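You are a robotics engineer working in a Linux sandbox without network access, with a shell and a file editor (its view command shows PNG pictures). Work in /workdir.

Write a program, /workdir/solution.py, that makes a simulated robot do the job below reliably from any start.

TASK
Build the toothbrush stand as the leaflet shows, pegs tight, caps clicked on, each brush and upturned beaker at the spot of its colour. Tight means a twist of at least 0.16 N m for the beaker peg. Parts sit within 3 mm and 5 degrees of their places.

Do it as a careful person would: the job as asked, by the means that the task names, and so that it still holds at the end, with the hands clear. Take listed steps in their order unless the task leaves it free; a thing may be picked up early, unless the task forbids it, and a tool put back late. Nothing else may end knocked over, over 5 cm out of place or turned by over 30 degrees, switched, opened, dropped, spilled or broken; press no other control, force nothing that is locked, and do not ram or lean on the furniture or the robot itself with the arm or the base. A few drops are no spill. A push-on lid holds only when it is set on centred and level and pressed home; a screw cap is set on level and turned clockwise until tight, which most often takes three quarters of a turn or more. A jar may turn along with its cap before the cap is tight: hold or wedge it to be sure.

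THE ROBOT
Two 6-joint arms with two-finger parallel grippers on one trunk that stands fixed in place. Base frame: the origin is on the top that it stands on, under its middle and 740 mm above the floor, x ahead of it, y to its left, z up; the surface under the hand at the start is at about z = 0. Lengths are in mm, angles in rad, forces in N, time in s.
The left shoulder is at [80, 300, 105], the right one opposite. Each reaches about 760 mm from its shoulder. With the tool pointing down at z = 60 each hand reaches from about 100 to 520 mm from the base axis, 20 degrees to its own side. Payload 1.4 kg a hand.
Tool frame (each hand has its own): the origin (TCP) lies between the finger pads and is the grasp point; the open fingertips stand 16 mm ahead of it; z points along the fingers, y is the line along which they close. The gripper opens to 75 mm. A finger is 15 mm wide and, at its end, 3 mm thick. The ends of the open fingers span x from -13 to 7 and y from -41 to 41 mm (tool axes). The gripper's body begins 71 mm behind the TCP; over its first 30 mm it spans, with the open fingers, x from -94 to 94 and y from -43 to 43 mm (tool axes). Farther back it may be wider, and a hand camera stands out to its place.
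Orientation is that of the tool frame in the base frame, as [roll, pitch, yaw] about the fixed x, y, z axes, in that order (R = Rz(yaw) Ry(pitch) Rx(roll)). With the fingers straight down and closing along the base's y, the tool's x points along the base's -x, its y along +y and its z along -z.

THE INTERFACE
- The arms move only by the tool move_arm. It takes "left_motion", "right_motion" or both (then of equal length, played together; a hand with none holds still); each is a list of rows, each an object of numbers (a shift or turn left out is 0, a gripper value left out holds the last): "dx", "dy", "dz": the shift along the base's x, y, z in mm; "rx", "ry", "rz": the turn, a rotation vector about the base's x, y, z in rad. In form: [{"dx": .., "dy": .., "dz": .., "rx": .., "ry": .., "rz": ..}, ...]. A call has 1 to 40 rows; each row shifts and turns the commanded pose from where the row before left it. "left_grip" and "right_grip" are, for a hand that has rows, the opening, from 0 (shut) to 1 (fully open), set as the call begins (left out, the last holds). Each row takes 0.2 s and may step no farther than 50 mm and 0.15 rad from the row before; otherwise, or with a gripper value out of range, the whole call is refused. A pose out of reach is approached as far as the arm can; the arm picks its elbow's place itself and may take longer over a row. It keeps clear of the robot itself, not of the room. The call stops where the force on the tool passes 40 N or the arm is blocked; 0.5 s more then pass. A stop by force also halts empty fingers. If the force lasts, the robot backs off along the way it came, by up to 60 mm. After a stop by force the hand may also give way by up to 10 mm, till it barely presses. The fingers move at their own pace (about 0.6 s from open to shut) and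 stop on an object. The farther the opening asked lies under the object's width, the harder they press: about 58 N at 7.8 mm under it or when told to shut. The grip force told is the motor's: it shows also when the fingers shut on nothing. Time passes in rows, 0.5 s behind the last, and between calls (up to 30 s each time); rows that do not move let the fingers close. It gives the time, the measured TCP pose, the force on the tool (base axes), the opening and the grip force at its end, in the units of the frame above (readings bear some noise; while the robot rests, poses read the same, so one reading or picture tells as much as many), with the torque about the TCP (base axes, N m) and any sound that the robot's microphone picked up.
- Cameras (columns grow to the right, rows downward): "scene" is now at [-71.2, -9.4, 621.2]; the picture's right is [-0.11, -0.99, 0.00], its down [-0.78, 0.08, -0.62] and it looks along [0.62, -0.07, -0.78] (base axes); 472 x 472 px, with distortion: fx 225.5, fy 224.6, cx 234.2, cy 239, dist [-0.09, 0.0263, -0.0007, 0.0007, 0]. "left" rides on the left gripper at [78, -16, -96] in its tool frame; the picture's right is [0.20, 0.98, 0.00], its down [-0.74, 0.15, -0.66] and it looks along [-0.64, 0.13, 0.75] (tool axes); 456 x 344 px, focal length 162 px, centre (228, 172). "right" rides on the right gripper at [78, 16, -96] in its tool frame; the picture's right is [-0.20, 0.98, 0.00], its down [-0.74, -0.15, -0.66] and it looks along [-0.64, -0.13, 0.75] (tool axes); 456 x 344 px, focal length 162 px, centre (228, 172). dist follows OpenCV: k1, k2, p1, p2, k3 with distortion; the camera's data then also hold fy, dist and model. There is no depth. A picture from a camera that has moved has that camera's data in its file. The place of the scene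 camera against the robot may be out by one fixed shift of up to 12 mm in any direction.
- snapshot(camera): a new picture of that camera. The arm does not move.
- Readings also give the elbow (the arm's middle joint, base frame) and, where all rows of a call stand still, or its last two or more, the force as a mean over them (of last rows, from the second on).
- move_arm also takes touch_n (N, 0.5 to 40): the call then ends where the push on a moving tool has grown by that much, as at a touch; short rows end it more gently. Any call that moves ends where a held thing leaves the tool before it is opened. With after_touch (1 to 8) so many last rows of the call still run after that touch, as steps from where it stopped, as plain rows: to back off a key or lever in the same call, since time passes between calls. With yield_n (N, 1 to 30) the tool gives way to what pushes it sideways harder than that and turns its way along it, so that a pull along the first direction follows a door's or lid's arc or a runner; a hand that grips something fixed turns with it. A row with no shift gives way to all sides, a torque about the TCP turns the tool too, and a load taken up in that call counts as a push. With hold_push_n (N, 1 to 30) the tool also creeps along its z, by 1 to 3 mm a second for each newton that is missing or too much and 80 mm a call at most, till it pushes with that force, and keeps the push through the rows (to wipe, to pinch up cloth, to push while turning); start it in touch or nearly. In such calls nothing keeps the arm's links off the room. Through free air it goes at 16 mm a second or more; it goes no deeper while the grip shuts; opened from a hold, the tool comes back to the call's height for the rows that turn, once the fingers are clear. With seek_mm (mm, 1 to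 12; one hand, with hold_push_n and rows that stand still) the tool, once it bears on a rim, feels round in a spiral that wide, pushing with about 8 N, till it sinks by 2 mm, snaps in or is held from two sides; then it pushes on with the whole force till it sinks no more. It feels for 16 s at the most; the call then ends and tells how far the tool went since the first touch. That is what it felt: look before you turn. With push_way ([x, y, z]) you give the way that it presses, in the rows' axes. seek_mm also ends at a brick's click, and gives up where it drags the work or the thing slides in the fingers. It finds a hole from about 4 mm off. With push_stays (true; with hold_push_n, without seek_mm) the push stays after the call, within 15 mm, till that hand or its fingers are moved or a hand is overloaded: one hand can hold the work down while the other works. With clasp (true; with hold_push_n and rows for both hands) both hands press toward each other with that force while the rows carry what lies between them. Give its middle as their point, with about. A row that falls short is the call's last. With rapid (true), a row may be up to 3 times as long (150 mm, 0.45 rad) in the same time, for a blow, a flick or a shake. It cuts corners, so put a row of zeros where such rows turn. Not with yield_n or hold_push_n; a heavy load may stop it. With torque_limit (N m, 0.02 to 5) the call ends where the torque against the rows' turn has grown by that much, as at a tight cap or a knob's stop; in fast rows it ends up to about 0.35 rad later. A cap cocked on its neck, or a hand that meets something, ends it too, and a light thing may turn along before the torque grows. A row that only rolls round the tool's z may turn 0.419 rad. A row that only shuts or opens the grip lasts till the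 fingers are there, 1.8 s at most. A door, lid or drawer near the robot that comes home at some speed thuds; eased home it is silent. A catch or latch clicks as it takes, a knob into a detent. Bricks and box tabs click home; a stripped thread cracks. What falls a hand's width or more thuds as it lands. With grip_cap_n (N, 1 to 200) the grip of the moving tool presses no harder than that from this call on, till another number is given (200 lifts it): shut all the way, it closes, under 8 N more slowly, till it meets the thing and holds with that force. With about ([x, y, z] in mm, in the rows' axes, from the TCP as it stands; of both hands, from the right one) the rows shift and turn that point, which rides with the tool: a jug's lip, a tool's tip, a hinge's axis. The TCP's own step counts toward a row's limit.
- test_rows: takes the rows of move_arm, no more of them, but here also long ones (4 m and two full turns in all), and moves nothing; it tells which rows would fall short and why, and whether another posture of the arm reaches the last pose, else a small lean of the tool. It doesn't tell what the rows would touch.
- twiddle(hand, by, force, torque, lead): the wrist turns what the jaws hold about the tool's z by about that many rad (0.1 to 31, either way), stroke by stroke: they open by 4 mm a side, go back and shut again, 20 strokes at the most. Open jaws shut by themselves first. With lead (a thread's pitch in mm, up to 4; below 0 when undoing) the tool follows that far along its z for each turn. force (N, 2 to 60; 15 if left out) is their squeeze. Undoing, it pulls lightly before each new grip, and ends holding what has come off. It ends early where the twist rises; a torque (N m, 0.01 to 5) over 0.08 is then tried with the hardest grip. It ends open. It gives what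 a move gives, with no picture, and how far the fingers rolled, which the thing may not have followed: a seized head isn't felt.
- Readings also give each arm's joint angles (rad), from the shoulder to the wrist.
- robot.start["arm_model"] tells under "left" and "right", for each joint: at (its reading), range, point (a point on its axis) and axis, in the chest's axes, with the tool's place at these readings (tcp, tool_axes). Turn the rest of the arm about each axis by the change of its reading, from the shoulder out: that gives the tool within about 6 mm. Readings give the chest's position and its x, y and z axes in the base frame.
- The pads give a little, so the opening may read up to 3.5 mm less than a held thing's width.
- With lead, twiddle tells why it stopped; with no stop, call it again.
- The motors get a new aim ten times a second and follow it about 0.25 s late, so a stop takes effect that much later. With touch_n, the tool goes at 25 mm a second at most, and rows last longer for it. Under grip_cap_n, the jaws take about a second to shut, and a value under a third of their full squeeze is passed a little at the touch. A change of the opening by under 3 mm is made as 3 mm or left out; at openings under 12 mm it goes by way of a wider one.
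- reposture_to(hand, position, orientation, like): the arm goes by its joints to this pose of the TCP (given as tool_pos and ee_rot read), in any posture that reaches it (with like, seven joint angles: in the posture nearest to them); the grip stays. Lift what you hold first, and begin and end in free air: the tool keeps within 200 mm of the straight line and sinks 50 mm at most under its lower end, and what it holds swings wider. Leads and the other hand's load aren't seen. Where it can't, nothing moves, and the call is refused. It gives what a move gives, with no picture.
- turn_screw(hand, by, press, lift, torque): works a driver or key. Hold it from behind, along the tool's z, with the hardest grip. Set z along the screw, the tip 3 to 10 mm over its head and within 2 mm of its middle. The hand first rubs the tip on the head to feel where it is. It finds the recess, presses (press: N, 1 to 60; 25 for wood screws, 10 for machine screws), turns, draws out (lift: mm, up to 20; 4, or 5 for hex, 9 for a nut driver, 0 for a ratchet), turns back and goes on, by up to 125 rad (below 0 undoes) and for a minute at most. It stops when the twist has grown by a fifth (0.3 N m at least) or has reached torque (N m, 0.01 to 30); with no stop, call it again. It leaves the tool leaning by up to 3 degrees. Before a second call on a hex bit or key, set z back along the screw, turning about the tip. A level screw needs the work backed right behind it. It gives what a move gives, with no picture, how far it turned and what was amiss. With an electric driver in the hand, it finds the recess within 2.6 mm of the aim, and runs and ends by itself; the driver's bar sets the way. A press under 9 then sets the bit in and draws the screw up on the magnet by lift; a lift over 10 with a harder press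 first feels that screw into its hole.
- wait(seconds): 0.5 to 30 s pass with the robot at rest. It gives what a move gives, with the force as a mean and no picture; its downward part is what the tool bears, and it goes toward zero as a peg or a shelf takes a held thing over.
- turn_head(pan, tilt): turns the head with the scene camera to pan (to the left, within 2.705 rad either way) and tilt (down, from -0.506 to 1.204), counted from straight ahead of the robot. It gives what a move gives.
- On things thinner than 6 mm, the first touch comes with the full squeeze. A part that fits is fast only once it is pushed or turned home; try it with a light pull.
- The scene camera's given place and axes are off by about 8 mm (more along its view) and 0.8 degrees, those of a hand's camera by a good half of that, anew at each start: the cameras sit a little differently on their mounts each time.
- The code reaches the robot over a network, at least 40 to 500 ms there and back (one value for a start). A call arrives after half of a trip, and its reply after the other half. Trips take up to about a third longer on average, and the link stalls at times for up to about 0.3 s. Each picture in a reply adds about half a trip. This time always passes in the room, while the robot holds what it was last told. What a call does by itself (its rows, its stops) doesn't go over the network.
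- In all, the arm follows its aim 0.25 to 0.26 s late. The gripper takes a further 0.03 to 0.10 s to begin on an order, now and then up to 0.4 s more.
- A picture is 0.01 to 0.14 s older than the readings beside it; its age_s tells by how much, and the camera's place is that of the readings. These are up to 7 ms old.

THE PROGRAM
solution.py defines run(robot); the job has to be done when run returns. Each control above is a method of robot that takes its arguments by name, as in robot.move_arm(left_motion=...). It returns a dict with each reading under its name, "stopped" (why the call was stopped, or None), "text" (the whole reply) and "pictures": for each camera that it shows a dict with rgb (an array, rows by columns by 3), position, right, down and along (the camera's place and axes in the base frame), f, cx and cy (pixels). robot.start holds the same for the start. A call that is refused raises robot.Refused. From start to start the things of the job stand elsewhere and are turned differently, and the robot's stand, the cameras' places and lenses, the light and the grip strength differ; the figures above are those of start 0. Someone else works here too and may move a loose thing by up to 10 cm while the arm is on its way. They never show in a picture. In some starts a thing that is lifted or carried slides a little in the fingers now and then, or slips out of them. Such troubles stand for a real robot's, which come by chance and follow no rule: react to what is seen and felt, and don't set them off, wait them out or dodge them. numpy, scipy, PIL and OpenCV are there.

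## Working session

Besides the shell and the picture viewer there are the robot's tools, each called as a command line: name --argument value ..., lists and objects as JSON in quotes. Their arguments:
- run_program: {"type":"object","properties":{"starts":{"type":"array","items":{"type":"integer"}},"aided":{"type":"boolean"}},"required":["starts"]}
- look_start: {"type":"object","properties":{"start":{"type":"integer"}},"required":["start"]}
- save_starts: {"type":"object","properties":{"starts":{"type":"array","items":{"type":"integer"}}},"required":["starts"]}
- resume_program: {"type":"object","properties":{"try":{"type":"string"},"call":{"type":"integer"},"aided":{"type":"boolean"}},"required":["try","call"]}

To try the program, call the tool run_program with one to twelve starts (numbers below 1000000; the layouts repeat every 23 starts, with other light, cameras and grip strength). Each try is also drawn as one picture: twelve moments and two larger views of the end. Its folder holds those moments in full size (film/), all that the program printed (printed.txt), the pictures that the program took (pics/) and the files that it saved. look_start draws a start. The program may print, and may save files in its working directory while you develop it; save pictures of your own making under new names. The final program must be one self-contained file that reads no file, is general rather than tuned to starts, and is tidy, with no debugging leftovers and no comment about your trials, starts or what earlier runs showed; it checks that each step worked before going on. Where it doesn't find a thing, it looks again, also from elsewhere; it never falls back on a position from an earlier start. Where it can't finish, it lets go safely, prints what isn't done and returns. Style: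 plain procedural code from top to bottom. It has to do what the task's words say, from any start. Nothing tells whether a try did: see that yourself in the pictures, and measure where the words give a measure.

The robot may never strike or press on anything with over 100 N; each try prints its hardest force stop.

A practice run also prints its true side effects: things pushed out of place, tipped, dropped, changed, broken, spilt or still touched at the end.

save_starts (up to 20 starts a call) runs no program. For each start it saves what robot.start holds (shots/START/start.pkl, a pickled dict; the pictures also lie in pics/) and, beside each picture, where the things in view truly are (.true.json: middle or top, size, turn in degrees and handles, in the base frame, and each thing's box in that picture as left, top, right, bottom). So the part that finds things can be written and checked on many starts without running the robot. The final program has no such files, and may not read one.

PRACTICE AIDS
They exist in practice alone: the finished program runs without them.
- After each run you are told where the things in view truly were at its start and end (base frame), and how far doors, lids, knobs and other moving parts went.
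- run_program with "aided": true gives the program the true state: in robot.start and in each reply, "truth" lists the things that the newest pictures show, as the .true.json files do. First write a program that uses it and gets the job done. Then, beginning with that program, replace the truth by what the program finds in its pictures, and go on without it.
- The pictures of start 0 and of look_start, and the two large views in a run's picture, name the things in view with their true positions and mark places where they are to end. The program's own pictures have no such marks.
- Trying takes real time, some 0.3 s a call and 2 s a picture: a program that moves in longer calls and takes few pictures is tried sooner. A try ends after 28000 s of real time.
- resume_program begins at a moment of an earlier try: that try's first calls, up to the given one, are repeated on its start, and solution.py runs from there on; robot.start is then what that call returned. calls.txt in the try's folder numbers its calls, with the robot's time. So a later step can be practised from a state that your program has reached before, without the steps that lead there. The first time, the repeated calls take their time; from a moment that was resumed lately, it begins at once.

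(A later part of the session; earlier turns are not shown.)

View /workdir/v/st.png

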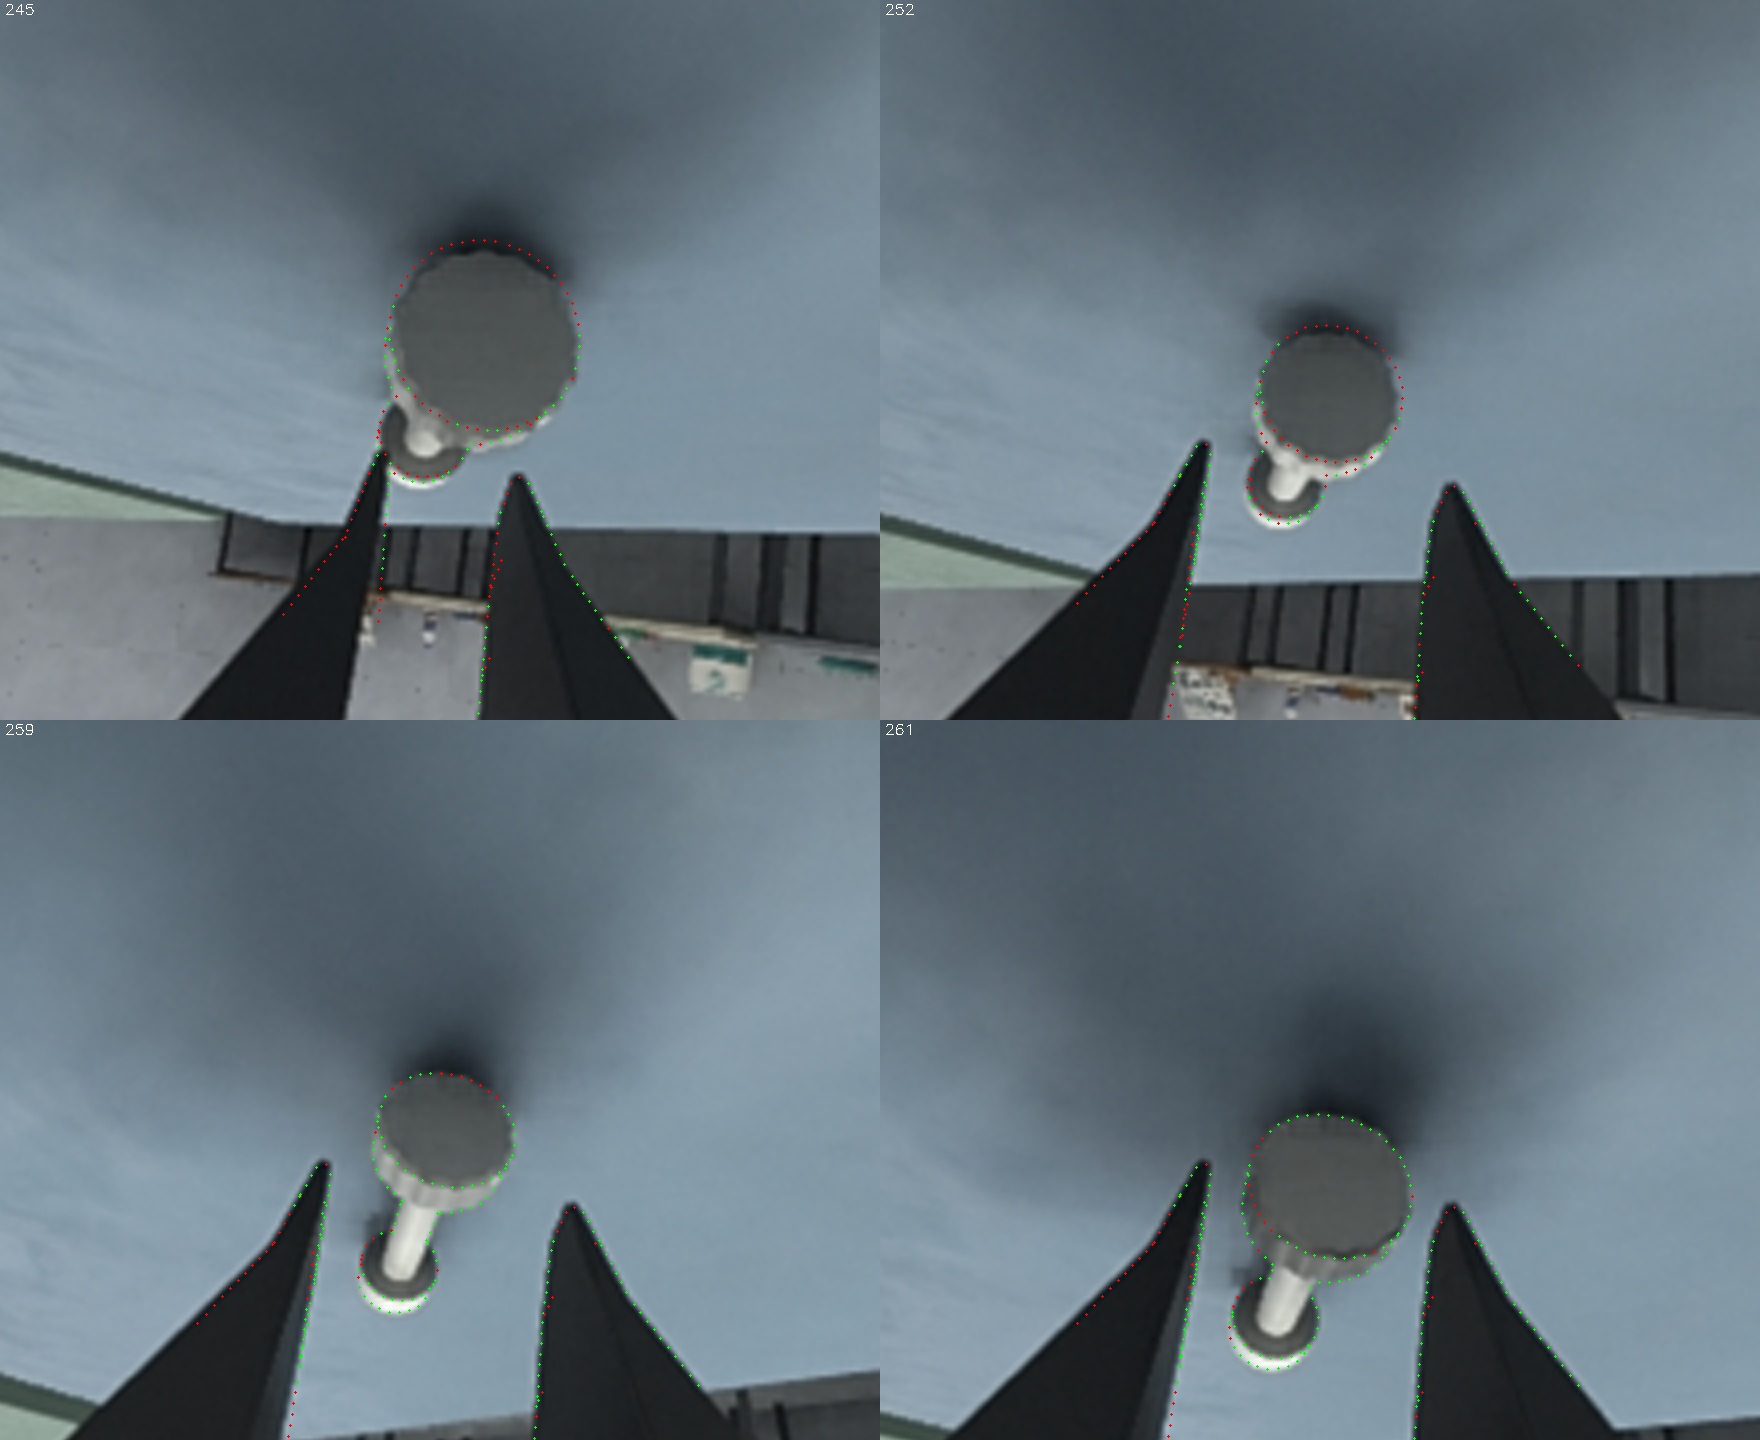

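```bash
cd /workdir; python dev/build.py setbacks=20; python -c "import ast;ast.parse(open('solution.py').read())"; cd dev; timeout 550 env OMP_NUM_THREADS=1 python fakebot.py 9 1 2>&1 | grep -v "^ \|^#\|^==" | tail -30 | cut -c1-150
```

```text
clicked True -0.3
move peg white left tilt 120 cost 21.4 [-44. 173.  14.] t=320
move peg white left tilt 52 cost 14.5 [180. 550.   0.] t=358
move peg white left tilt 0 cost 8.2 [315. 303.  21.] t=397
move peg white left tilt 60 cost 15.3 [270. 490.   0.] t=444
move peg white left tilt 0 cost 8.3 [110.  97.  20.] t=473
move beaker orange left tilt -30 cost 7.4 [110.  97.  33.] t=529
placed beaker orange [ 0.1 -0.2  0.1] 0.009 yaw 1.55 q 0.98 t=600
move beaker green left tilt 52 cost 9.2 [315. 303.  33.] t=605
placed beaker green [-0.1  0.  -0.1] 0.001 yaw 1.57 q 0.86 t=672
move brush red right tilt 60 cost 20.2 [225. 212.  18.] t=672
move brush red right tilt 68 cost 12.0 [251. 238.  18.] t=719
placed brush red [-0.5  0.8 -0. ] 0.003 yaw 0.01 q 0.97 t=760
move brush pink right tilt 52 cost 8.3 [200. 187.  18.] t=760
placed brush pink [-0.2  0.3 -0. ] 0.001 yaw -0.02 q 0.97 t=803
move brush dark left tilt -15 cost 16.7 [109. -56.   5.] t=803
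move brush dark right tilt 60 cost 10.3 [175. 161.  18.] t=851
placed brush dark [-0.1 -1.2 -0. ] 0.001 yaw 0.01 q 0.94 t=904
move brush yellow left tilt -15 cost 17.4 [109. -56.   5.] t=904
moved brush [  24. -141.   94.] [  24. -141.   94.]
move brush yellow right tilt 68 cost 11.2 [225. 212.  18.] t=950
placed brush yellow [-0.6  1.1  0. ] 0.003 yaw -0.02 q 1.00 t=999
placed beaker green [ 0.1 -0.  -0. ] 0.001 yaw 1.57 q 0.94 t=1002
placed beaker orange [-0.1  0.1 -0. ] 0.002 yaw 1.51 q 1.00 t=1002
placed brush red [ 0.1 -0.6 -0.2] 0.005 yaw -0.03 q 1.00 t=1002
placed brush yellow [-0.2  1.   0. ] 0.003 yaw -0.02 q 1.00 t=1002
placed brush pink [ 0.  -0.1 -0.1] 0.002 yaw 0.00 q 0.96 t=1002
placed brush dark [-0.  -1.  -0.1] 0.001 yaw 0.00 q 0.34 t=1002
The stand is built.
END t=1008 cpu=308
```

run_program --starts '[147,153,160,170]'

```text
start 147: the program ran to its end; ended at 1433 s after 668 calls; force stops 0; side effects: none; picture: runs/037_start147/film.png
truly, at the start (base frame, mm): drip dish middle [367.0, 149.0, 10.0], turned -22.0 degrees; brush bridge middle [247.0, 7.0, 6.0], turned -171.0 degrees; bamboo post middle [510.0, 329.0, 65.0], turned -135.0 degrees; bamboo post middle [470.0, 289.0, 65.0], turned -135.0 degrees; green beaker middle [-112.0, 25.0, 43.0], turned 156.0 degrees; orange beaker middle [-67.0, 242.0, 43.0], turned -65.0 degrees; red toothbrush middle [78.0, -85.0, 97.0], turned -135.0 degrees; yellow toothbrush middle [21.0, -141.0, 97.0], turned -135.0 degrees; pink toothbrush middle [106.0, -57.0, 97.0], turned -135.0 degrees; black toothbrush middle [49.0, -113.0, 97.0], turned -135.0 degrees; post cap middle [287.0, 467.0, 9.0], turned -41.0 degrees; beaker peg middle [323.0, 548.0, 16.0], turned -85.0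 degrees; post cap middle [350.0, 455.0, 9.0], turned 167.0 degrees; beaker peg middle [565.0, 480.0, 16.0], turned 176.0 degrees; leaflet middle [475.0, -62.0, 133.0], turned -138.0 degrees; stand foot middle [211.0, 199.0, 16.0], turned -135.0 degrees
truly, at the end (base frame, mm): drip dish middle [211.0, 200.0, 24.0], turned 45.0 degrees; brush bridge middle [210.0, 199.0, 106.0], turned -135.0 degrees; bamboo post middle [150.0, 139.0, 65.0], turned 45.0 degrees; green beaker middle [314.0, 302.0, 76.0], turned 160.0 degrees; orange beaker middle [108.0, 97.0, 76.0], turned -121.0 degrees; red toothbrush middle [246.0, 243.0, 110.0], turned -134.0 degrees; yellow toothbrush middle [221.0, 217.0, 110.0], turned -136.0 degrees; pink toothbrush middle [194.0, 191.0, 110.0], turned -136.0 degrees; black toothbrush middle [169.0, 165.0, 110.0], turned -135.0 degrees; post cap middle [150.0, 139.0, 121.0], turned -125.0 degrees; post cap middle [271.0, 260.0, 121.0], turned 153.0 degrees; shower gel bottle middle [151.0, -490.0, 88.0], turned -130.0 degrees; stand foot middle [211.0, 200.0, 16.0], turned -135.0 degrees; leaflet middle [475.0, -62.0, 133.0], turned -138.0 degrees
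truly, parts that move: shower gel bottle flip lid turns from 0 (shut) to 150 (open) degrees: -0 at the start, -0 to -0 on the way, -0 at the end
t=150
move post wood left tilt 7 cost 5.8 [274. 261.   7.] t=150
placed post wood [-0.1 -0.2 -0.3] 0.004 yaw -1.57 q 0.98 t=199
move post wood left tilt 0 cost 5.7 [153. 139.   7.] t=199
placed post wood [-0.3 -0.5 -0.1] 0.004 yaw 3.13 q 0.86 t=253
move bridge wood left tilt 0 cost 6.7 [214. 200. 101.] t=253
placed bridge wood [-0.2  0.2 -0.1] 0.001 yaw -0.00 q 0.94 t=286
move cap dark left tilt 0 cost 7.3 [153. 139. 113.] t=286
clicked True -2.4
move cap dark left tilt 0 cost 7.4 [274. 261. 113.] t=327
clicked True -2.6
move peg white left tilt 82 cost 20.7 [309. 146.  14.] t=364
Setback: the peg is not where it was
move peg white left tilt 112 cost 21.0 [163. 431.  14.] t=401
move peg white left tilt 52 cost 14.4 [330. 430.   0.] t=451
move peg white left tilt 0 cost 8.1 [316. 303.  20.] t=483
move peg white left tilt 75 cost 15.2 [390.  70.   0.] t=640
move peg white left tilt 0 cost 8.3 [111.  97.  20.] t=692
move beaker orange left tilt -30 cost 7.5 [111.  97.  33.] t=860
placed beaker orange [1.7 1.4 0.4] 0.002 yaw -0.27 q 0.88 t=940
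placed beaker orange [1.5 1.6 0.4] 0.002 yaw -0.27 q 0.97 t=943
Setback: the beaker does not sit right
move beaker orange right tilt 15 cost 9.3 [111.  97.  33.] t=943
placed beaker orange [-0.1  0.3  0. ] 0.003 yaw 0.26 q 0.94 t=972
move beaker green left tilt 52 cost 9.3 [316. 303.  32.] t=972
placed beaker green [ 0.4 -0.4  0.3] 0.004 yaw 1.05 q 0.97 t=1060
move brush red right tilt 68 cost 13.8 [252. 238.  18.] t=1067
placed brush red [ 0.7 -0.2 -0.1] 0.014 yaw 0.07 q 0.92 t=1136
move brush dark right tilt 52 cost 14.0 [175. 161.  18.] t=1136
placed brush dark [ 0.8 -2.9 -0.1] 0.005 yaw 0.07 q 0.86 t=1188
move brush yellow right tilt 7 cost 31.7 [  55. -115.    5.] t=1188
move brush pink right tilt 68 cost 10.1 [201. 187.  18.] t=1243
placed brush pink [-0.  -0.5 -0.1] 0.014 yaw 0.02 q 0.75 t=1295
move brush yellow left tilt -15 cost 16.8 [ 84. -86.   5.] t=1295
move brush yellow right tilt 68 cost 11.0 [227. 213.  18.] t=1352
placed brush yellow [ 0.6 -0.  -0.1] 0.020 yaw 0.02 q 0.91 t=1419
placed beaker green [ 0.3 -0.4  0.7] 0.022 yaw 1.04 q 1.00 t=1424
placed beaker orange [-0.4 -0.2  0.6] 0.022 yaw 0.27 q 1.00 t=1424
placed brush red [-0.2  2.2 -1.1] 0.002 yaw -0.03 q 0.98 t=1424
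placed brush yellow [ 0.8 -0.1 -0.1] 0.027 yaw -0.02 q 0.92 t=1424
placed brush pink [-0.9  1.6 -0.5] 0.006 yaw -0.13 q 0.89 t=1424
placed brush dark [-1.6  1.6 -1.2] 0.003 yaw -0.04 q 1.00 t=1424
The stand is built.
END t=1433 cpu=248

start 153: the program ran to its end; ended at 1526 s after 708 calls; force stops 0; side effects: none; picture: runs/037_start153/film.png
truly, at the start (base frame, mm): drip dish middle [440.0, 222.0, 10.0], turned 122.0 degrees; brush bridge middle [253.0, 20.0, 6.0], turned -6.0 degrees; bamboo post middle [510.0, 329.0, 65.0], turned -135.0 degrees; bamboo post middle [470.0, 289.0, 65.0], turned -135.0 degrees; green beaker middle [-153.0, 21.0, 43.0], turned -87.0 degrees; orange beaker middle [-54.0, 103.0, 43.0], turned 30.0 degrees; red toothbrush middle [78.0, -85.0, 97.0], turned -135.0 degrees; yellow toothbrush middle [21.0, -141.0, 97.0], turned -135.0 degrees; pink toothbrush middle [106.0, -57.0, 97.0], turned -135.0 degrees; black toothbrush middle [49.0, -113.0, 97.0], turned -135.0 degrees; post cap middle [269.0, 397.0, 9.0], turned -65.0 degrees; beaker peg middle [360.0, 496.0, 16.0], turned 87.0 degrees; post cap middle [294.0, 433.0, 9.0], turned 34.0 degrees; beaker peg middle [597.0, 338.0, 16.0], turned -47.0 degrees; stand foot middle [211.0, 199.0, 16.0], turned -135.0 degrees; shower gel bottle middle [151.0, -490.0, 88.0], turned -130.0 degrees
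truly, at the end (base frame, mm): drip dish middle [211.0, 200.0, 24.0], turned -135.0 degrees; brush bridge middle [211.0, 200.0, 106.0], turned 45.0 degrees; bamboo post middle [150.0, 139.0, 65.0], turned -135.0 degrees; green beaker middle [315.0, 301.0, 76.0], turned -111.0 degrees; orange beaker middle [107.0, 97.0, 76.0], turned 4.0 degrees; red toothbrush middle [247.0, 243.0, 110.0], turned -136.0 degrees; yellow toothbrush middle [219.0, 216.0, 110.0], turned -136.0 degrees; pink toothbrush middle [196.0, 192.0, 110.0], turned -135.0 degrees; black toothbrush middle [169.0, 167.0, 110.0], turned -136.0 degrees; post cap middle [272.0, 261.0, 121.0], turned -86.0 degrees; post cap middle [150.0, 139.0, 121.0], turned -75.0 degrees; shower gel bottle flip lid middle [150.0, -490.0, 180.0], turned to -0.0 degrees (shut 0.0, open 150.0); shower gel bottle middle [151.0, -490.0, 88.0], turned -130.0 degrees; stand foot middle [211.0, 200.0, 16.0], turned -135.0 degrees
truly, parts that move: shower gel bottle flip lid turns from 0 (shut) to 150 (open) degrees: -0 at the start, -0 to -0 on the way, -0 at the end
10.]
move dish white left tilt -7 cost 7.5 [219. 201.  14.] t=145
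placed dish white [-0.3  0.   0.1] 0.002 yaw 0.01 q 0.99 t=202
move post wood left tilt 0 cost 5.8 [280. 262.   7.] t=202
placed post wood [ 0.3  0.  -0.1] 0.002 yaw 1.56 q 0.91 t=246
move post wood left tilt 15 cost 5.8 [158. 140.   7.] t=246
placed post wood [-0.2 -0.  -0.1] 0.004 yaw 0.00 q 0.93 t=283
move bridge wood left tilt 0 cost 6.6 [219. 201. 101.] t=283
placed bridge wood [ 0.5  0.1 -0.1] 0.002 yaw 3.14 q 0.98 t=314
move cap dark left tilt 0 cost 7.3 [158. 140. 113.] t=314
clicked True -1.6
move cap dark left tilt 0 cost 7.3 [280. 261. 113.] t=351
clicked True -1.9
move peg white left tilt -45 cost 14.7 [180. 490.   0.] t=386
move peg white left tilt 0 cost 8.1 [322. 303.  20.] t=437
move peg white left tilt -45 cost 14.9 [210. 400.   0.] t=599
Setback: the peg is not where it was
move peg white left tilt -60 cost 15.1 [210. 460.   0.] t=628
move peg white left tilt 0 cost 8.2 [116.  98.  20.] t=677
move beaker green left tilt -30 cost 7.8 [322. 303.  33.] t=857
Setback: no clear way for the left arm
placed beaker green [ 1.5 -1.2  0.2] 0.003 yaw 2.88 q 0.98 t=970
placed beaker green [ 1.5 -0.4  0.2] 0.001 yaw 2.88 q 0.98 t=973
move beaker orange left tilt 22 cost 8.3 [116.  98.  33.] t=980
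placed beaker orange [-0.9  0.   0.7] 0.008 yaw -2.09 q 0.95 t=1056
move brush dark right tilt 38 cost 28.3 [181. 163.  18.] t=1062
move brush red right tilt 68 cost 11.8 [257. 239.  18.] t=1128
placed brush red [ 1.2 -0.1 -0.1] 0.010 yaw 0.09 q 0.91 t=1212
move brush dark right tilt 45 cost 10.8 [181. 163.  18.] t=1212
placed brush dark [-1.3  2.7  0.1] 0.002 yaw -0.08 q 0.78 t=1313
move brush pink right tilt 68 cost 10.9 [206. 188.  18.] t=1313
placed brush pink [ 1.4 -0.4 -0.1] 0.016 yaw 0.03 q 0.72 t=1381
move brush yellow left tilt 60 cost 18.4 [ 88. -85.   5.] t=1381
move brush yellow right tilt 68 cost 11.4 [232. 214.  18.] t=1428
placed brush yellow [-1.  -1.  -0.1] 0.032 yaw 0.07 q 0.89 t=1510
placed beaker green [ 1.5 -0.2  0.8] 0.008 yaw 2.86 q 1.00 t=1515
placed beaker orange [-1.8  0.2  0.9] 0.003 yaw -2.08 q 0.90 t=1515
placed beaker orange [-1.3 -0.2  0.9] 0.002 yaw -2.09 q 0.97 t=1518
placed brush red [ 0.2  2.9 -1.4] 0.003 yaw -0.02 q 0.97 t=1518
placed brush yellow [-1.9  0.1 -0.2] 0.029 yaw 0.10 q 1.00 t=1518
placed brush pink [ 0.2  2.9 -0.5] 0.002 yaw -0.07 q 0.90 t=1518
placed brush dark [-0.8  2.6 -0.2] 0.005 yaw -0.09 q 0.95 t=1518
The stand is built.
END t=1526 cpu=290

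start 160: the program ran to its end; ended at 713 s after 370 calls; force stops 0; side effects: none; picture: runs/037_start160/film.png
truly, at the start (base frame, mm): drip dish middle [382.0, 185.0, 10.0], turned -148.0 degrees; brush bridge middle [263.0, -54.0, 6.0], turned 58.0 degrees; bamboo post middle [510.0, 329.0, 65.0], turned -135.0 degrees; bamboo post middle [470.0, 289.0, 65.0], turned -135.0 degrees; green beaker middle [-128.0, 24.0, 43.0], turned -15.0 degrees; orange beaker middle [-60.0, 91.0, 43.0], turned 76.0 degrees; red toothbrush middle [78.0, -85.0, 97.0], turned -135.0 degrees; yellow toothbrush middle [21.0, -141.0, 97.0], turned -135.0 degrees; pink toothbrush middle [106.0, -57.0, 97.0], turned -135.0 degrees; black toothbrush middle [49.0, -113.0, 97.0], turned -135.0 degrees; post cap middle [271.0, 427.0, 9.0], turned 0.0 degrees; beaker peg middle [524.0, 417.0, 16.0], turned -7.0 degrees; post cap middle [440.0, 350.0, 9.0], turned -29.0 degrees; beaker peg middle [696.0, 341.0, 16.0], turned 111.0 degrees; shower gel bottle middle [151.0, -490.0, 88.0], turned -130.0 degrees; leaflet middle [545.0, -11.0, 133.0], turned -132.0 degrees
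truly, at the end (base frame, mm): drip dish middle [211.0, 199.0, 24.0], turned -135.0 degrees; brush bridge middle [211.0, 200.0, 106.0], turned -135.0 degrees; bamboo post middle [150.0, 139.0, 65.0], turned -135.0 degrees; green beaker middle [-128.0, 24.0, 43.0], turned -15.0 degrees; orange beaker middle [-60.0, 91.0, 43.0], turned 76.0 degrees; red toothbrush middle [78.0, -85.0, 97.0], turned -135.0 degrees; yellow toothbrush middle [21.0, -141.0, 97.0], turned -135.0 degrees; pink toothbrush middle [106.0, -57.0, 97.0], turned -135.0 degrees; black toothbrush middle [49.0, -113.0, 97.0], turned -135.0 degrees; post cap middle [150.0, 139.0, 121.0], turned -93.0 degrees; beaker peg middle [313.0, 302.0, 68.0], turned -30.0 degrees; post cap middle [272.0, 260.0, 121.0], turned -18.0 degrees; beaker peg middle [740.0, 360.0, 16.0], turned 19.0 degrees; mouthwash bottle middle [900.0, 260.0, 107.0], turned -140.0 degrees; lid middle [900.0, 260.0, 202.0], turned -140.0 degrees; shower gel bottle middle [151.0, -490.0, 88.0], turned -130.0 degrees
truly, parts that move: shower gel bottle flip lid turns from 0 (shut) to 150 (open) degrees: -0 at the start, -0 to -0 on the way, -0 at the end
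back 537.0007374286566
mirage holder [229. -92.   9.]
move dish white left tilt 0 cost 7.4 [207. 198.  14.] t=146
placed dish white [ 0.2 -0.3  0.1] 0.002 yaw -3.14 q 0.95 t=185
move post wood left tilt 7 cost 5.7 [268. 260.   7.] t=185
placed post wood [ 0.1 -0.3 -0.2] 0.005 yaw -1.58 q 1.00 t=226
move post wood left tilt 0 cost 5.6 [147. 137.   7.] t=226
placed post wood [-0.1 -0.4  0.2] 0.004 yaw -0.01 q 0.95 t=263
move bridge wood left tilt 0 cost 6.7 [207. 198. 101.] t=263
placed bridge wood [-0.1  0.1  0.2] 0.003 yaw -0.00 q 0.92 t=297
move cap dark left tilt -7 cost 7.3 [146. 137. 113.] t=297
clicked True -1.6
move cap dark left tilt 0 cost 7.4 [268. 260. 113.] t=340
clicked True -1.9
move peg white left tilt -105 cost 21.6 [342. 408.  14.] t=379
Setback: the fingers did not close on the peg
moved peg [692. 342.  17.] [742. 365.  16.]
move peg white left tilt -45 cost 14.6 [330. 160.   0.] t=432
move peg white left tilt 0 cost 8.1 [309. 302.  20.] t=483
Setback: no way to take the peg to its place
Setback: no way to take the peg to its place
Setback: no way to take the peg to its place
Setback: no way to take the peg to its place
Setback: no way to take the peg to its place
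Setback: no way to take the peg to its place
Setback: no way to take the peg to its place
Setback: no way to take the peg to its place
Setback: no way to take the peg to its place
Setback: no way to take the peg to its place
Setback: no way to take the peg to its place
Setback: no way to take the peg to its place
Setback: no way to take the peg to its place
Setback: no way to take the peg to its place
Setback: no way to take the peg to its place
Setback: no way to take the peg to its place
Setback: no way to take the peg to its place
Setback: no way to take the peg to its place
Setback: no way to take the peg to its place
ABORT
END t=713 cpu=139

start 170: the program ran to its end; ended at 1502 s after 702 calls; force stops 0; side effects: none; picture: runs/037_start170/film.png
truly, at the start (base frame, mm): drip dish middle [367.0, 149.0, 10.0], turned -22.0 degrees; brush bridge middle [247.0, 7.0, 6.0], turned -171.0 degrees; bamboo post middle [510.0, 329.0, 65.0], turned -135.0 degrees; bamboo post middle [470.0, 289.0, 65.0], turned -135.0 degrees; green beaker middle [-112.0, 25.0, 43.0], turned 156.0 degrees; orange beaker middle [-67.0, 242.0, 43.0], turned -65.0 degrees; red toothbrush middle [78.0, -85.0, 97.0], turned -135.0 degrees; yellow toothbrush middle [21.0, -141.0, 97.0], turned -135.0 degrees; pink toothbrush middle [106.0, -57.0, 97.0], turned -135.0 degrees; black toothbrush middle [49.0, -113.0, 97.0], turned -135.0 degrees; post cap middle [287.0, 467.0, 9.0], turned -41.0 degrees; beaker peg middle [323.0, 548.0, 16.0], turned -85.0 degrees; post cap middle [350.0, 455.0, 9.0], turned 167.0 degrees; beaker peg middle [565.0, 480.0, 16.0], turned 176.0 degrees; leaflet middle [475.0, -62.0, 133.0], turned -138.0 degrees; stand foot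 middle [211.0, 199.0, 16.0], turned -135.0 degrees
truly, at the end (base frame, mm): drip dish middle [211.0, 201.0, 24.0], turned 45.0 degrees; brush bridge middle [211.0, 200.0, 106.0], turned -135.0 degrees; bamboo post middle [150.0, 139.0, 65.0], turned 135.0 degrees; green beaker middle [314.0, 302.0, 76.0], turned 155.0 degrees; orange beaker middle [107.0, 97.0, 76.0], turned -166.0 degrees; red toothbrush middle [246.0, 243.0, 110.0], turned -136.0 degrees; yellow toothbrush middle [220.0, 217.0, 110.0], turned -135.0 degrees; pink toothbrush middle [192.0, 189.0, 110.0], turned -121.0 degrees; black toothbrush middle [170.0, 165.0, 110.0], turned -135.0 degrees; post cap middle [150.0, 139.0, 121.0], turned 108.0 degrees; shower gel bottle flip lid middle [150.0, -490.0, 180.0], turned to -0.0 degrees (shut 0.0, open 150.0); shower gel bottle middle [151.0, -490.0, 88.0], turned -130.0 degrees; stand foot middle [211.0, 200.0, 16.0], turned -135.0 degrees; leaflet middle [475.0, -62.0, 133.0], turned -138.0 degrees
truly, parts that move: shower gel bottle flip lid turns from 0 (shut) to 150 (open) degrees: -0 at the start, -0 to -0 on the way, -0 at the end
rue -2.3
move cap dark left tilt 0 cost 7.3 [272. 266. 113.] t=350
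clicked True -1.6
move peg white left tilt 112 cost 21.0 [293. 490.  14.] t=385
move peg white left tilt 52 cost 14.5 [390. 370.   0.] t=437
Setback: the peg slipped out of the fingers
move peg white left tilt 75 cost 15.0 [390. 460.   0.] t=464
move peg white left tilt 0 cost 8.1 [314. 308.  20.] t=515
move peg white left tilt -98 cost 21.0 [377.  78.  14.] t=682
Setback: the peg is not where it was
move peg white left tilt 68 cost 15.6 [390. 460.   0.] t=722
move peg white left tilt 0 cost 8.2 [109. 102.  20.] t=766
move beaker orange left tilt -22 cost 7.5 [109. 102.  32.] t=942
placed beaker orange [-0.8  0.3  0.2] 0.006 yaw -2.63 q 1.00 t=1030
move beaker green left tilt 52 cost 9.1 [313. 308.  32.] t=1035
placed beaker green [ 0.6 -0.9  0.3] 0.005 yaw -1.57 q 0.97 t=1115
move brush red right tilt 68 cost 13.0 [249. 243.  18.] t=1122
placed brush red [ 0.2 -1.  -0.1] 0.012 yaw 0.05 q 0.89 t=1190
move brush dark right tilt 52 cost 14.7 [173. 167.  18.] t=1190
placed brush dark [ 0.8 -0.8 -0.1] 0.003 yaw 0.04 q 0.84 t=1246
move brush yellow right tilt 7 cost 32.0 [  54. -110.    5.] t=1246
move brush pink right tilt 60 cost 10.9 [199. 192.  18.] t=1301
placed brush pink [-0.1 -1.  -0. ] 0.015 yaw -0.05 q 0.86 t=1357
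move brush yellow left tilt -15 cost 17.4 [ 82. -82.   5.] t=1357
move brush yellow right tilt 60 cost 11.5 [224. 218.  18.] t=1404
placed brush yellow [ 0.4 -0.8 -0. ] 0.018 yaw -0.05 q 0.92 t=1458
placed beaker green [ 0.2 -0.6  0.6] 0.010 yaw -1.58 q 0.78 t=1464
placed beaker orange [-0.7 -0.5  0.7] 0.002 yaw -2.58 q 0.90 t=1464
placed brush red [-1.4  1.7 -1.1] 0.005 yaw -0.02 q 0.89 t=1464
placed brush yellow [-1.  -0.8 -0.1] 0.015 yaw -0.07 q 0.91 t=1464
placed brush pink [-1.4  1.6 -0.3] 0.006 yaw -0.24 q 0.93 t=1464
placed brush pink [-1.1  1.  -0.3] 0.004 yaw -0.22 q 0.93 t=1468
Setback: the brush does not sit right
move brush pink right tilt 68 cost 14.2 [198. 192.  18.] t=1468
placed brush pink [-0.8 -3.1 -0.1] 0.028 yaw -0.05 q 0.80 t=1491
placed beaker green [0.6 0.2 0.6] 0.007 yaw -1.57 q 0.96 t=1495
placed beaker orange [-1.  -0.2  0.7] 0.003 yaw -2.59 q 0.89 t=1495
placed brush red [-1.   1.8 -1.1] 0.011 yaw -0.02 q 0.93 t=1495
placed brush yellow [-0.8  1.1 -0.6] 0.009 yaw -0.13 q 0.81 t=1495
placed brush pink [-2.  -3.  -0.1] 0.030 yaw -0.05 q 0.75 t=1495
placed brush dark [ 0.   0.4 -0.5] 0.010 yaw -0.12 q 0.88 t=1495
The stand is built.
END t=1502 cpu=291
```

```bash
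cd /workdir; grep -n -A16 "move peg white left tilt -105" runs/037_start160/log.txt | cut -c1-190; echo; grep -n -A60 "placed brush yellow \[ 0.4 -0.8" runs/037_start170/log.txt | cut -c1-190
```

```text
191:move peg white left tilt -105 cost 21.6 [342. 408.  14.] t=379
192-#222    shifted peg [-0.16 -4.83 -0.52  0.01  0.   -0.  ]
193-  look left hold10/3 peg8/1
194-#224  look left hold8/0 peg7/2
195-    reach [-0.8  6.3  4.5]
196-    reach [0.1 4.  1.7]
197-    reach [ 1.1 -4.  -0.1]
198-    reach [ 1.5 -1.8 -1.1]
199-    gap 0.0 40.7
200-Setback: the fingers did not close on the peg
201-== checkpoint 234 t=428 cpu=80
202-#235moved peg [692. 342.  17.] [742. 365.  16.]
203-  look scene foot9/0 leaf10/1 rack9/0 brid9/0 hold9/0 brus6/0 brus7/0 brus9/0 brus!4/0 beak9/0 beak9/1 peg7/2 peg7/0 cap9/0 cap10/0
204-  explore ['peg'] []
205-#237  look left peg9/2 peg9/1
206-move peg white left tilt -45 cost 14.6 [330. 160.   0.] t=432
207-#240  look left leaf10/0 hold9/2 peg7/0 peg8/1

570:placed brush yellow [ 0.4 -0.8 -0. ] 0.018 yaw -0.05 q 0.92 t=1458
571-== checkpoint 677 t=1458 cpu=281
572-#678  look scene foot9/0 leaf10/0 rack9/0 brid!5/1 brus8/0 beak8/0 beak9/0 cap10/0
573-#680    shifted bridge [-6.19 -3.89  0.29 -0.02 -0.    0.02]
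574-  look right foot7/1 brid9/2 hold9/1 post9/0 post9/0 brus8/0 brus9/1 brus9/0 brus8/0 dish9/0 beak7/0 beak9/1 cap!7/0
575-placed beaker green [ 0.2 -0.6  0.6] 0.010 yaw -1.58 q 0.78 t=1464
576-placed beaker orange [-0.7 -0.5  0.7] 0.002 yaw -2.58 q 0.90 t=1464
577-placed brush red [-1.4  1.7 -1.1] 0.005 yaw -0.02 q 0.89 t=1464
578-placed brush yellow [-1.  -0.8 -0.1] 0.015 yaw -0.07 q 0.91 t=1464
579-placed brush pink [-1.4  1.6 -0.3] 0.006 yaw -0.24 q 0.93 t=1464
580-#682  look right foot8/1 rack10/0 brid9/0 post10/0 post10/0 brus7/0 brus8/0 brus9/0 brus7/0 dish9/1 beak9/1 beak9/1 cap!5/1
581-placed brush pink [-1.1  1.  -0.3] 0.004 yaw -0.22 q 0.93 t=1468
582-Setback: the brush does not sit right
583-== checkpoint 682 t=1468 cpu=284
584-#683  look scene foot9/0 leaf9/0 rack9/0 hold9/0 brus8/0 beak8/0 beak9/0 cap10/0
585-move brush pink right tilt 68 cost 14.2 [198. 192.  18.] t=1468
586-#686  look right foot8/2 brid8/1 post9/1 post9/0 brus7/1 brus8/1 brus7/1 brus10/0 dish7/1 beak8/0 beak8/1 cap7/0 cap9/1
587-#688  look right foot!5/1 brid8/1 post9/1 post9/0 brus9/1 brus8/1 brus!4/0 brus8/0 dish7/2 beak9/0 beak8/0 cap9/0 cap9/1
588-    reach [-0.2  0.7 -1. ]
589-    gap 10.5 60.2
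590-#692  look right foot7/0 brid9/1 post9/0 post10/0 brus8/1 brus7/1 brus6/1 brus7/1 dish7/1 beak9/0 beak10/0 cap8/0 cap8/1
591-    held [ 0.045  0.157 -1.227 -0.008  0.001  0.001] 10.5
592-    centre [-2.2 -1.7 -0. ] [  2.9  -0.9  -0.4  -3.1 -16.6  -4.5] [4. 2. 5.] t=1486
593-#694  look right foot8/1 brid9/1 post9/0 post9/0 brus8/1 brus8/1 brus6/1 brus6/0 dish8/1 beak7/0 beak9/0 cap8/0 cap8/1
594-    held [ 0.156  0.136 -1.499 -0.008  0.002  0.001] 10.5
595-          seen [-0.6 -0.6 -0. ] [  1.   -0.5  -0.1  -2.4 -17.   -7.6] [4. 2. 5.] t=1486
596-#698  look right foot6/1 brid8/0 post10/0 post9/0 brus9/0 brus8/1 brus7/2 brus10/0 dish8/1 beak8/0 beak9/1 cap8/0 cap8/1
597-placed brush pink [-0.8 -3.1 -0.1] 0.028 yaw -0.05 q 0.80 t=1491
598-== checkpoint 698 t=1491 cpu=289
599-#699  look scene foot9/0 leaf10/0 rack9/0 hold10/0 brus8/0 beak8/0 beak9/0 cap10/0
600-#701  look right foot!6/0 brid7/0 hold!4/0 post10/0 post9/0 brus9/0 brus8/0 brus7/0 brus8/0 dish9/1 beak9/0 beak8/0 cap10/0
601-placed beaker green [0.6 0.2 0.6] 0.007 yaw -1.57 q 0.96 t=1495
602-placed beaker orange [-1.  -0.2  0.7] 0.003 yaw -2.59 q 0.89 t=1495
603-placed brush red [-1.   1.8 -1.1] 0.011 yaw -0.02 q 0.93 t=1495
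604-placed brush yellow [-0.8  1.1 -0.6] 0.009 yaw -0.13 q 0.81 t=1495
605-placed brush pink [-2.  -3.  -0.1] 0.030 yaw -0.05 q 0.75 t=1495
606-placed brush dark [ 0.   0.4 -0.5] 0.010 yaw -0.12 q 0.88 t=1495
607-The stand is built.
608-END t=1502 cpu=291
```

```bash
cd /workdir/dev; OMP_NUM_THREADS=1 python st.py 037_start170 680 682 686 688 698 701 crop=90,0,370,200 sc=3 cols=2 raw=1 pre=1| cut -c1-150; cp ../v/st.png ../v/a.png;  OMP_NUM_THREADS=1 python st.py 037_start160 222 224 crop=90,40,370,240 sc=3 cols=2 | cut -c1-150; grep -n "^22[0-9]\|^23[0-4]" ../runs/037_start160/calls.txt | cut -c1-200; sed -n 1,5p ../runs/037_start160/calls.txt | cut -c1-200
```

```text
    shifted peg [-0.15 -4.82 -0.52  0.01  0.   -0.  ]
  look left hold!5/2 peg9/1
  look left hold!5/0 peg7/2
220:220 402.8 s reposture_to
221:221 409.4 s move_arm
222:222 409.4 s snapshot
223:223 411.9 s move_arm
224:224 411.9 s snapshot
225:225 414.2 s move_arm
226:226 415.6 s move_arm
227:227 417.0 s move_arm
228:228 418.4 s move_arm
229:229 419.8 s move_arm
230:230 421.2 s move_arm
231:231 422.8 s move_arm
232:232 423.7 s move_arm
233:233 425.1 s move_arm
234:234 427.7 s move_arm
1 10.1 s move_arm
2 12.7 s move_arm
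3 12.8 s snapshot
4 18.0 s move_arm
5 20.6 s move_arm
```

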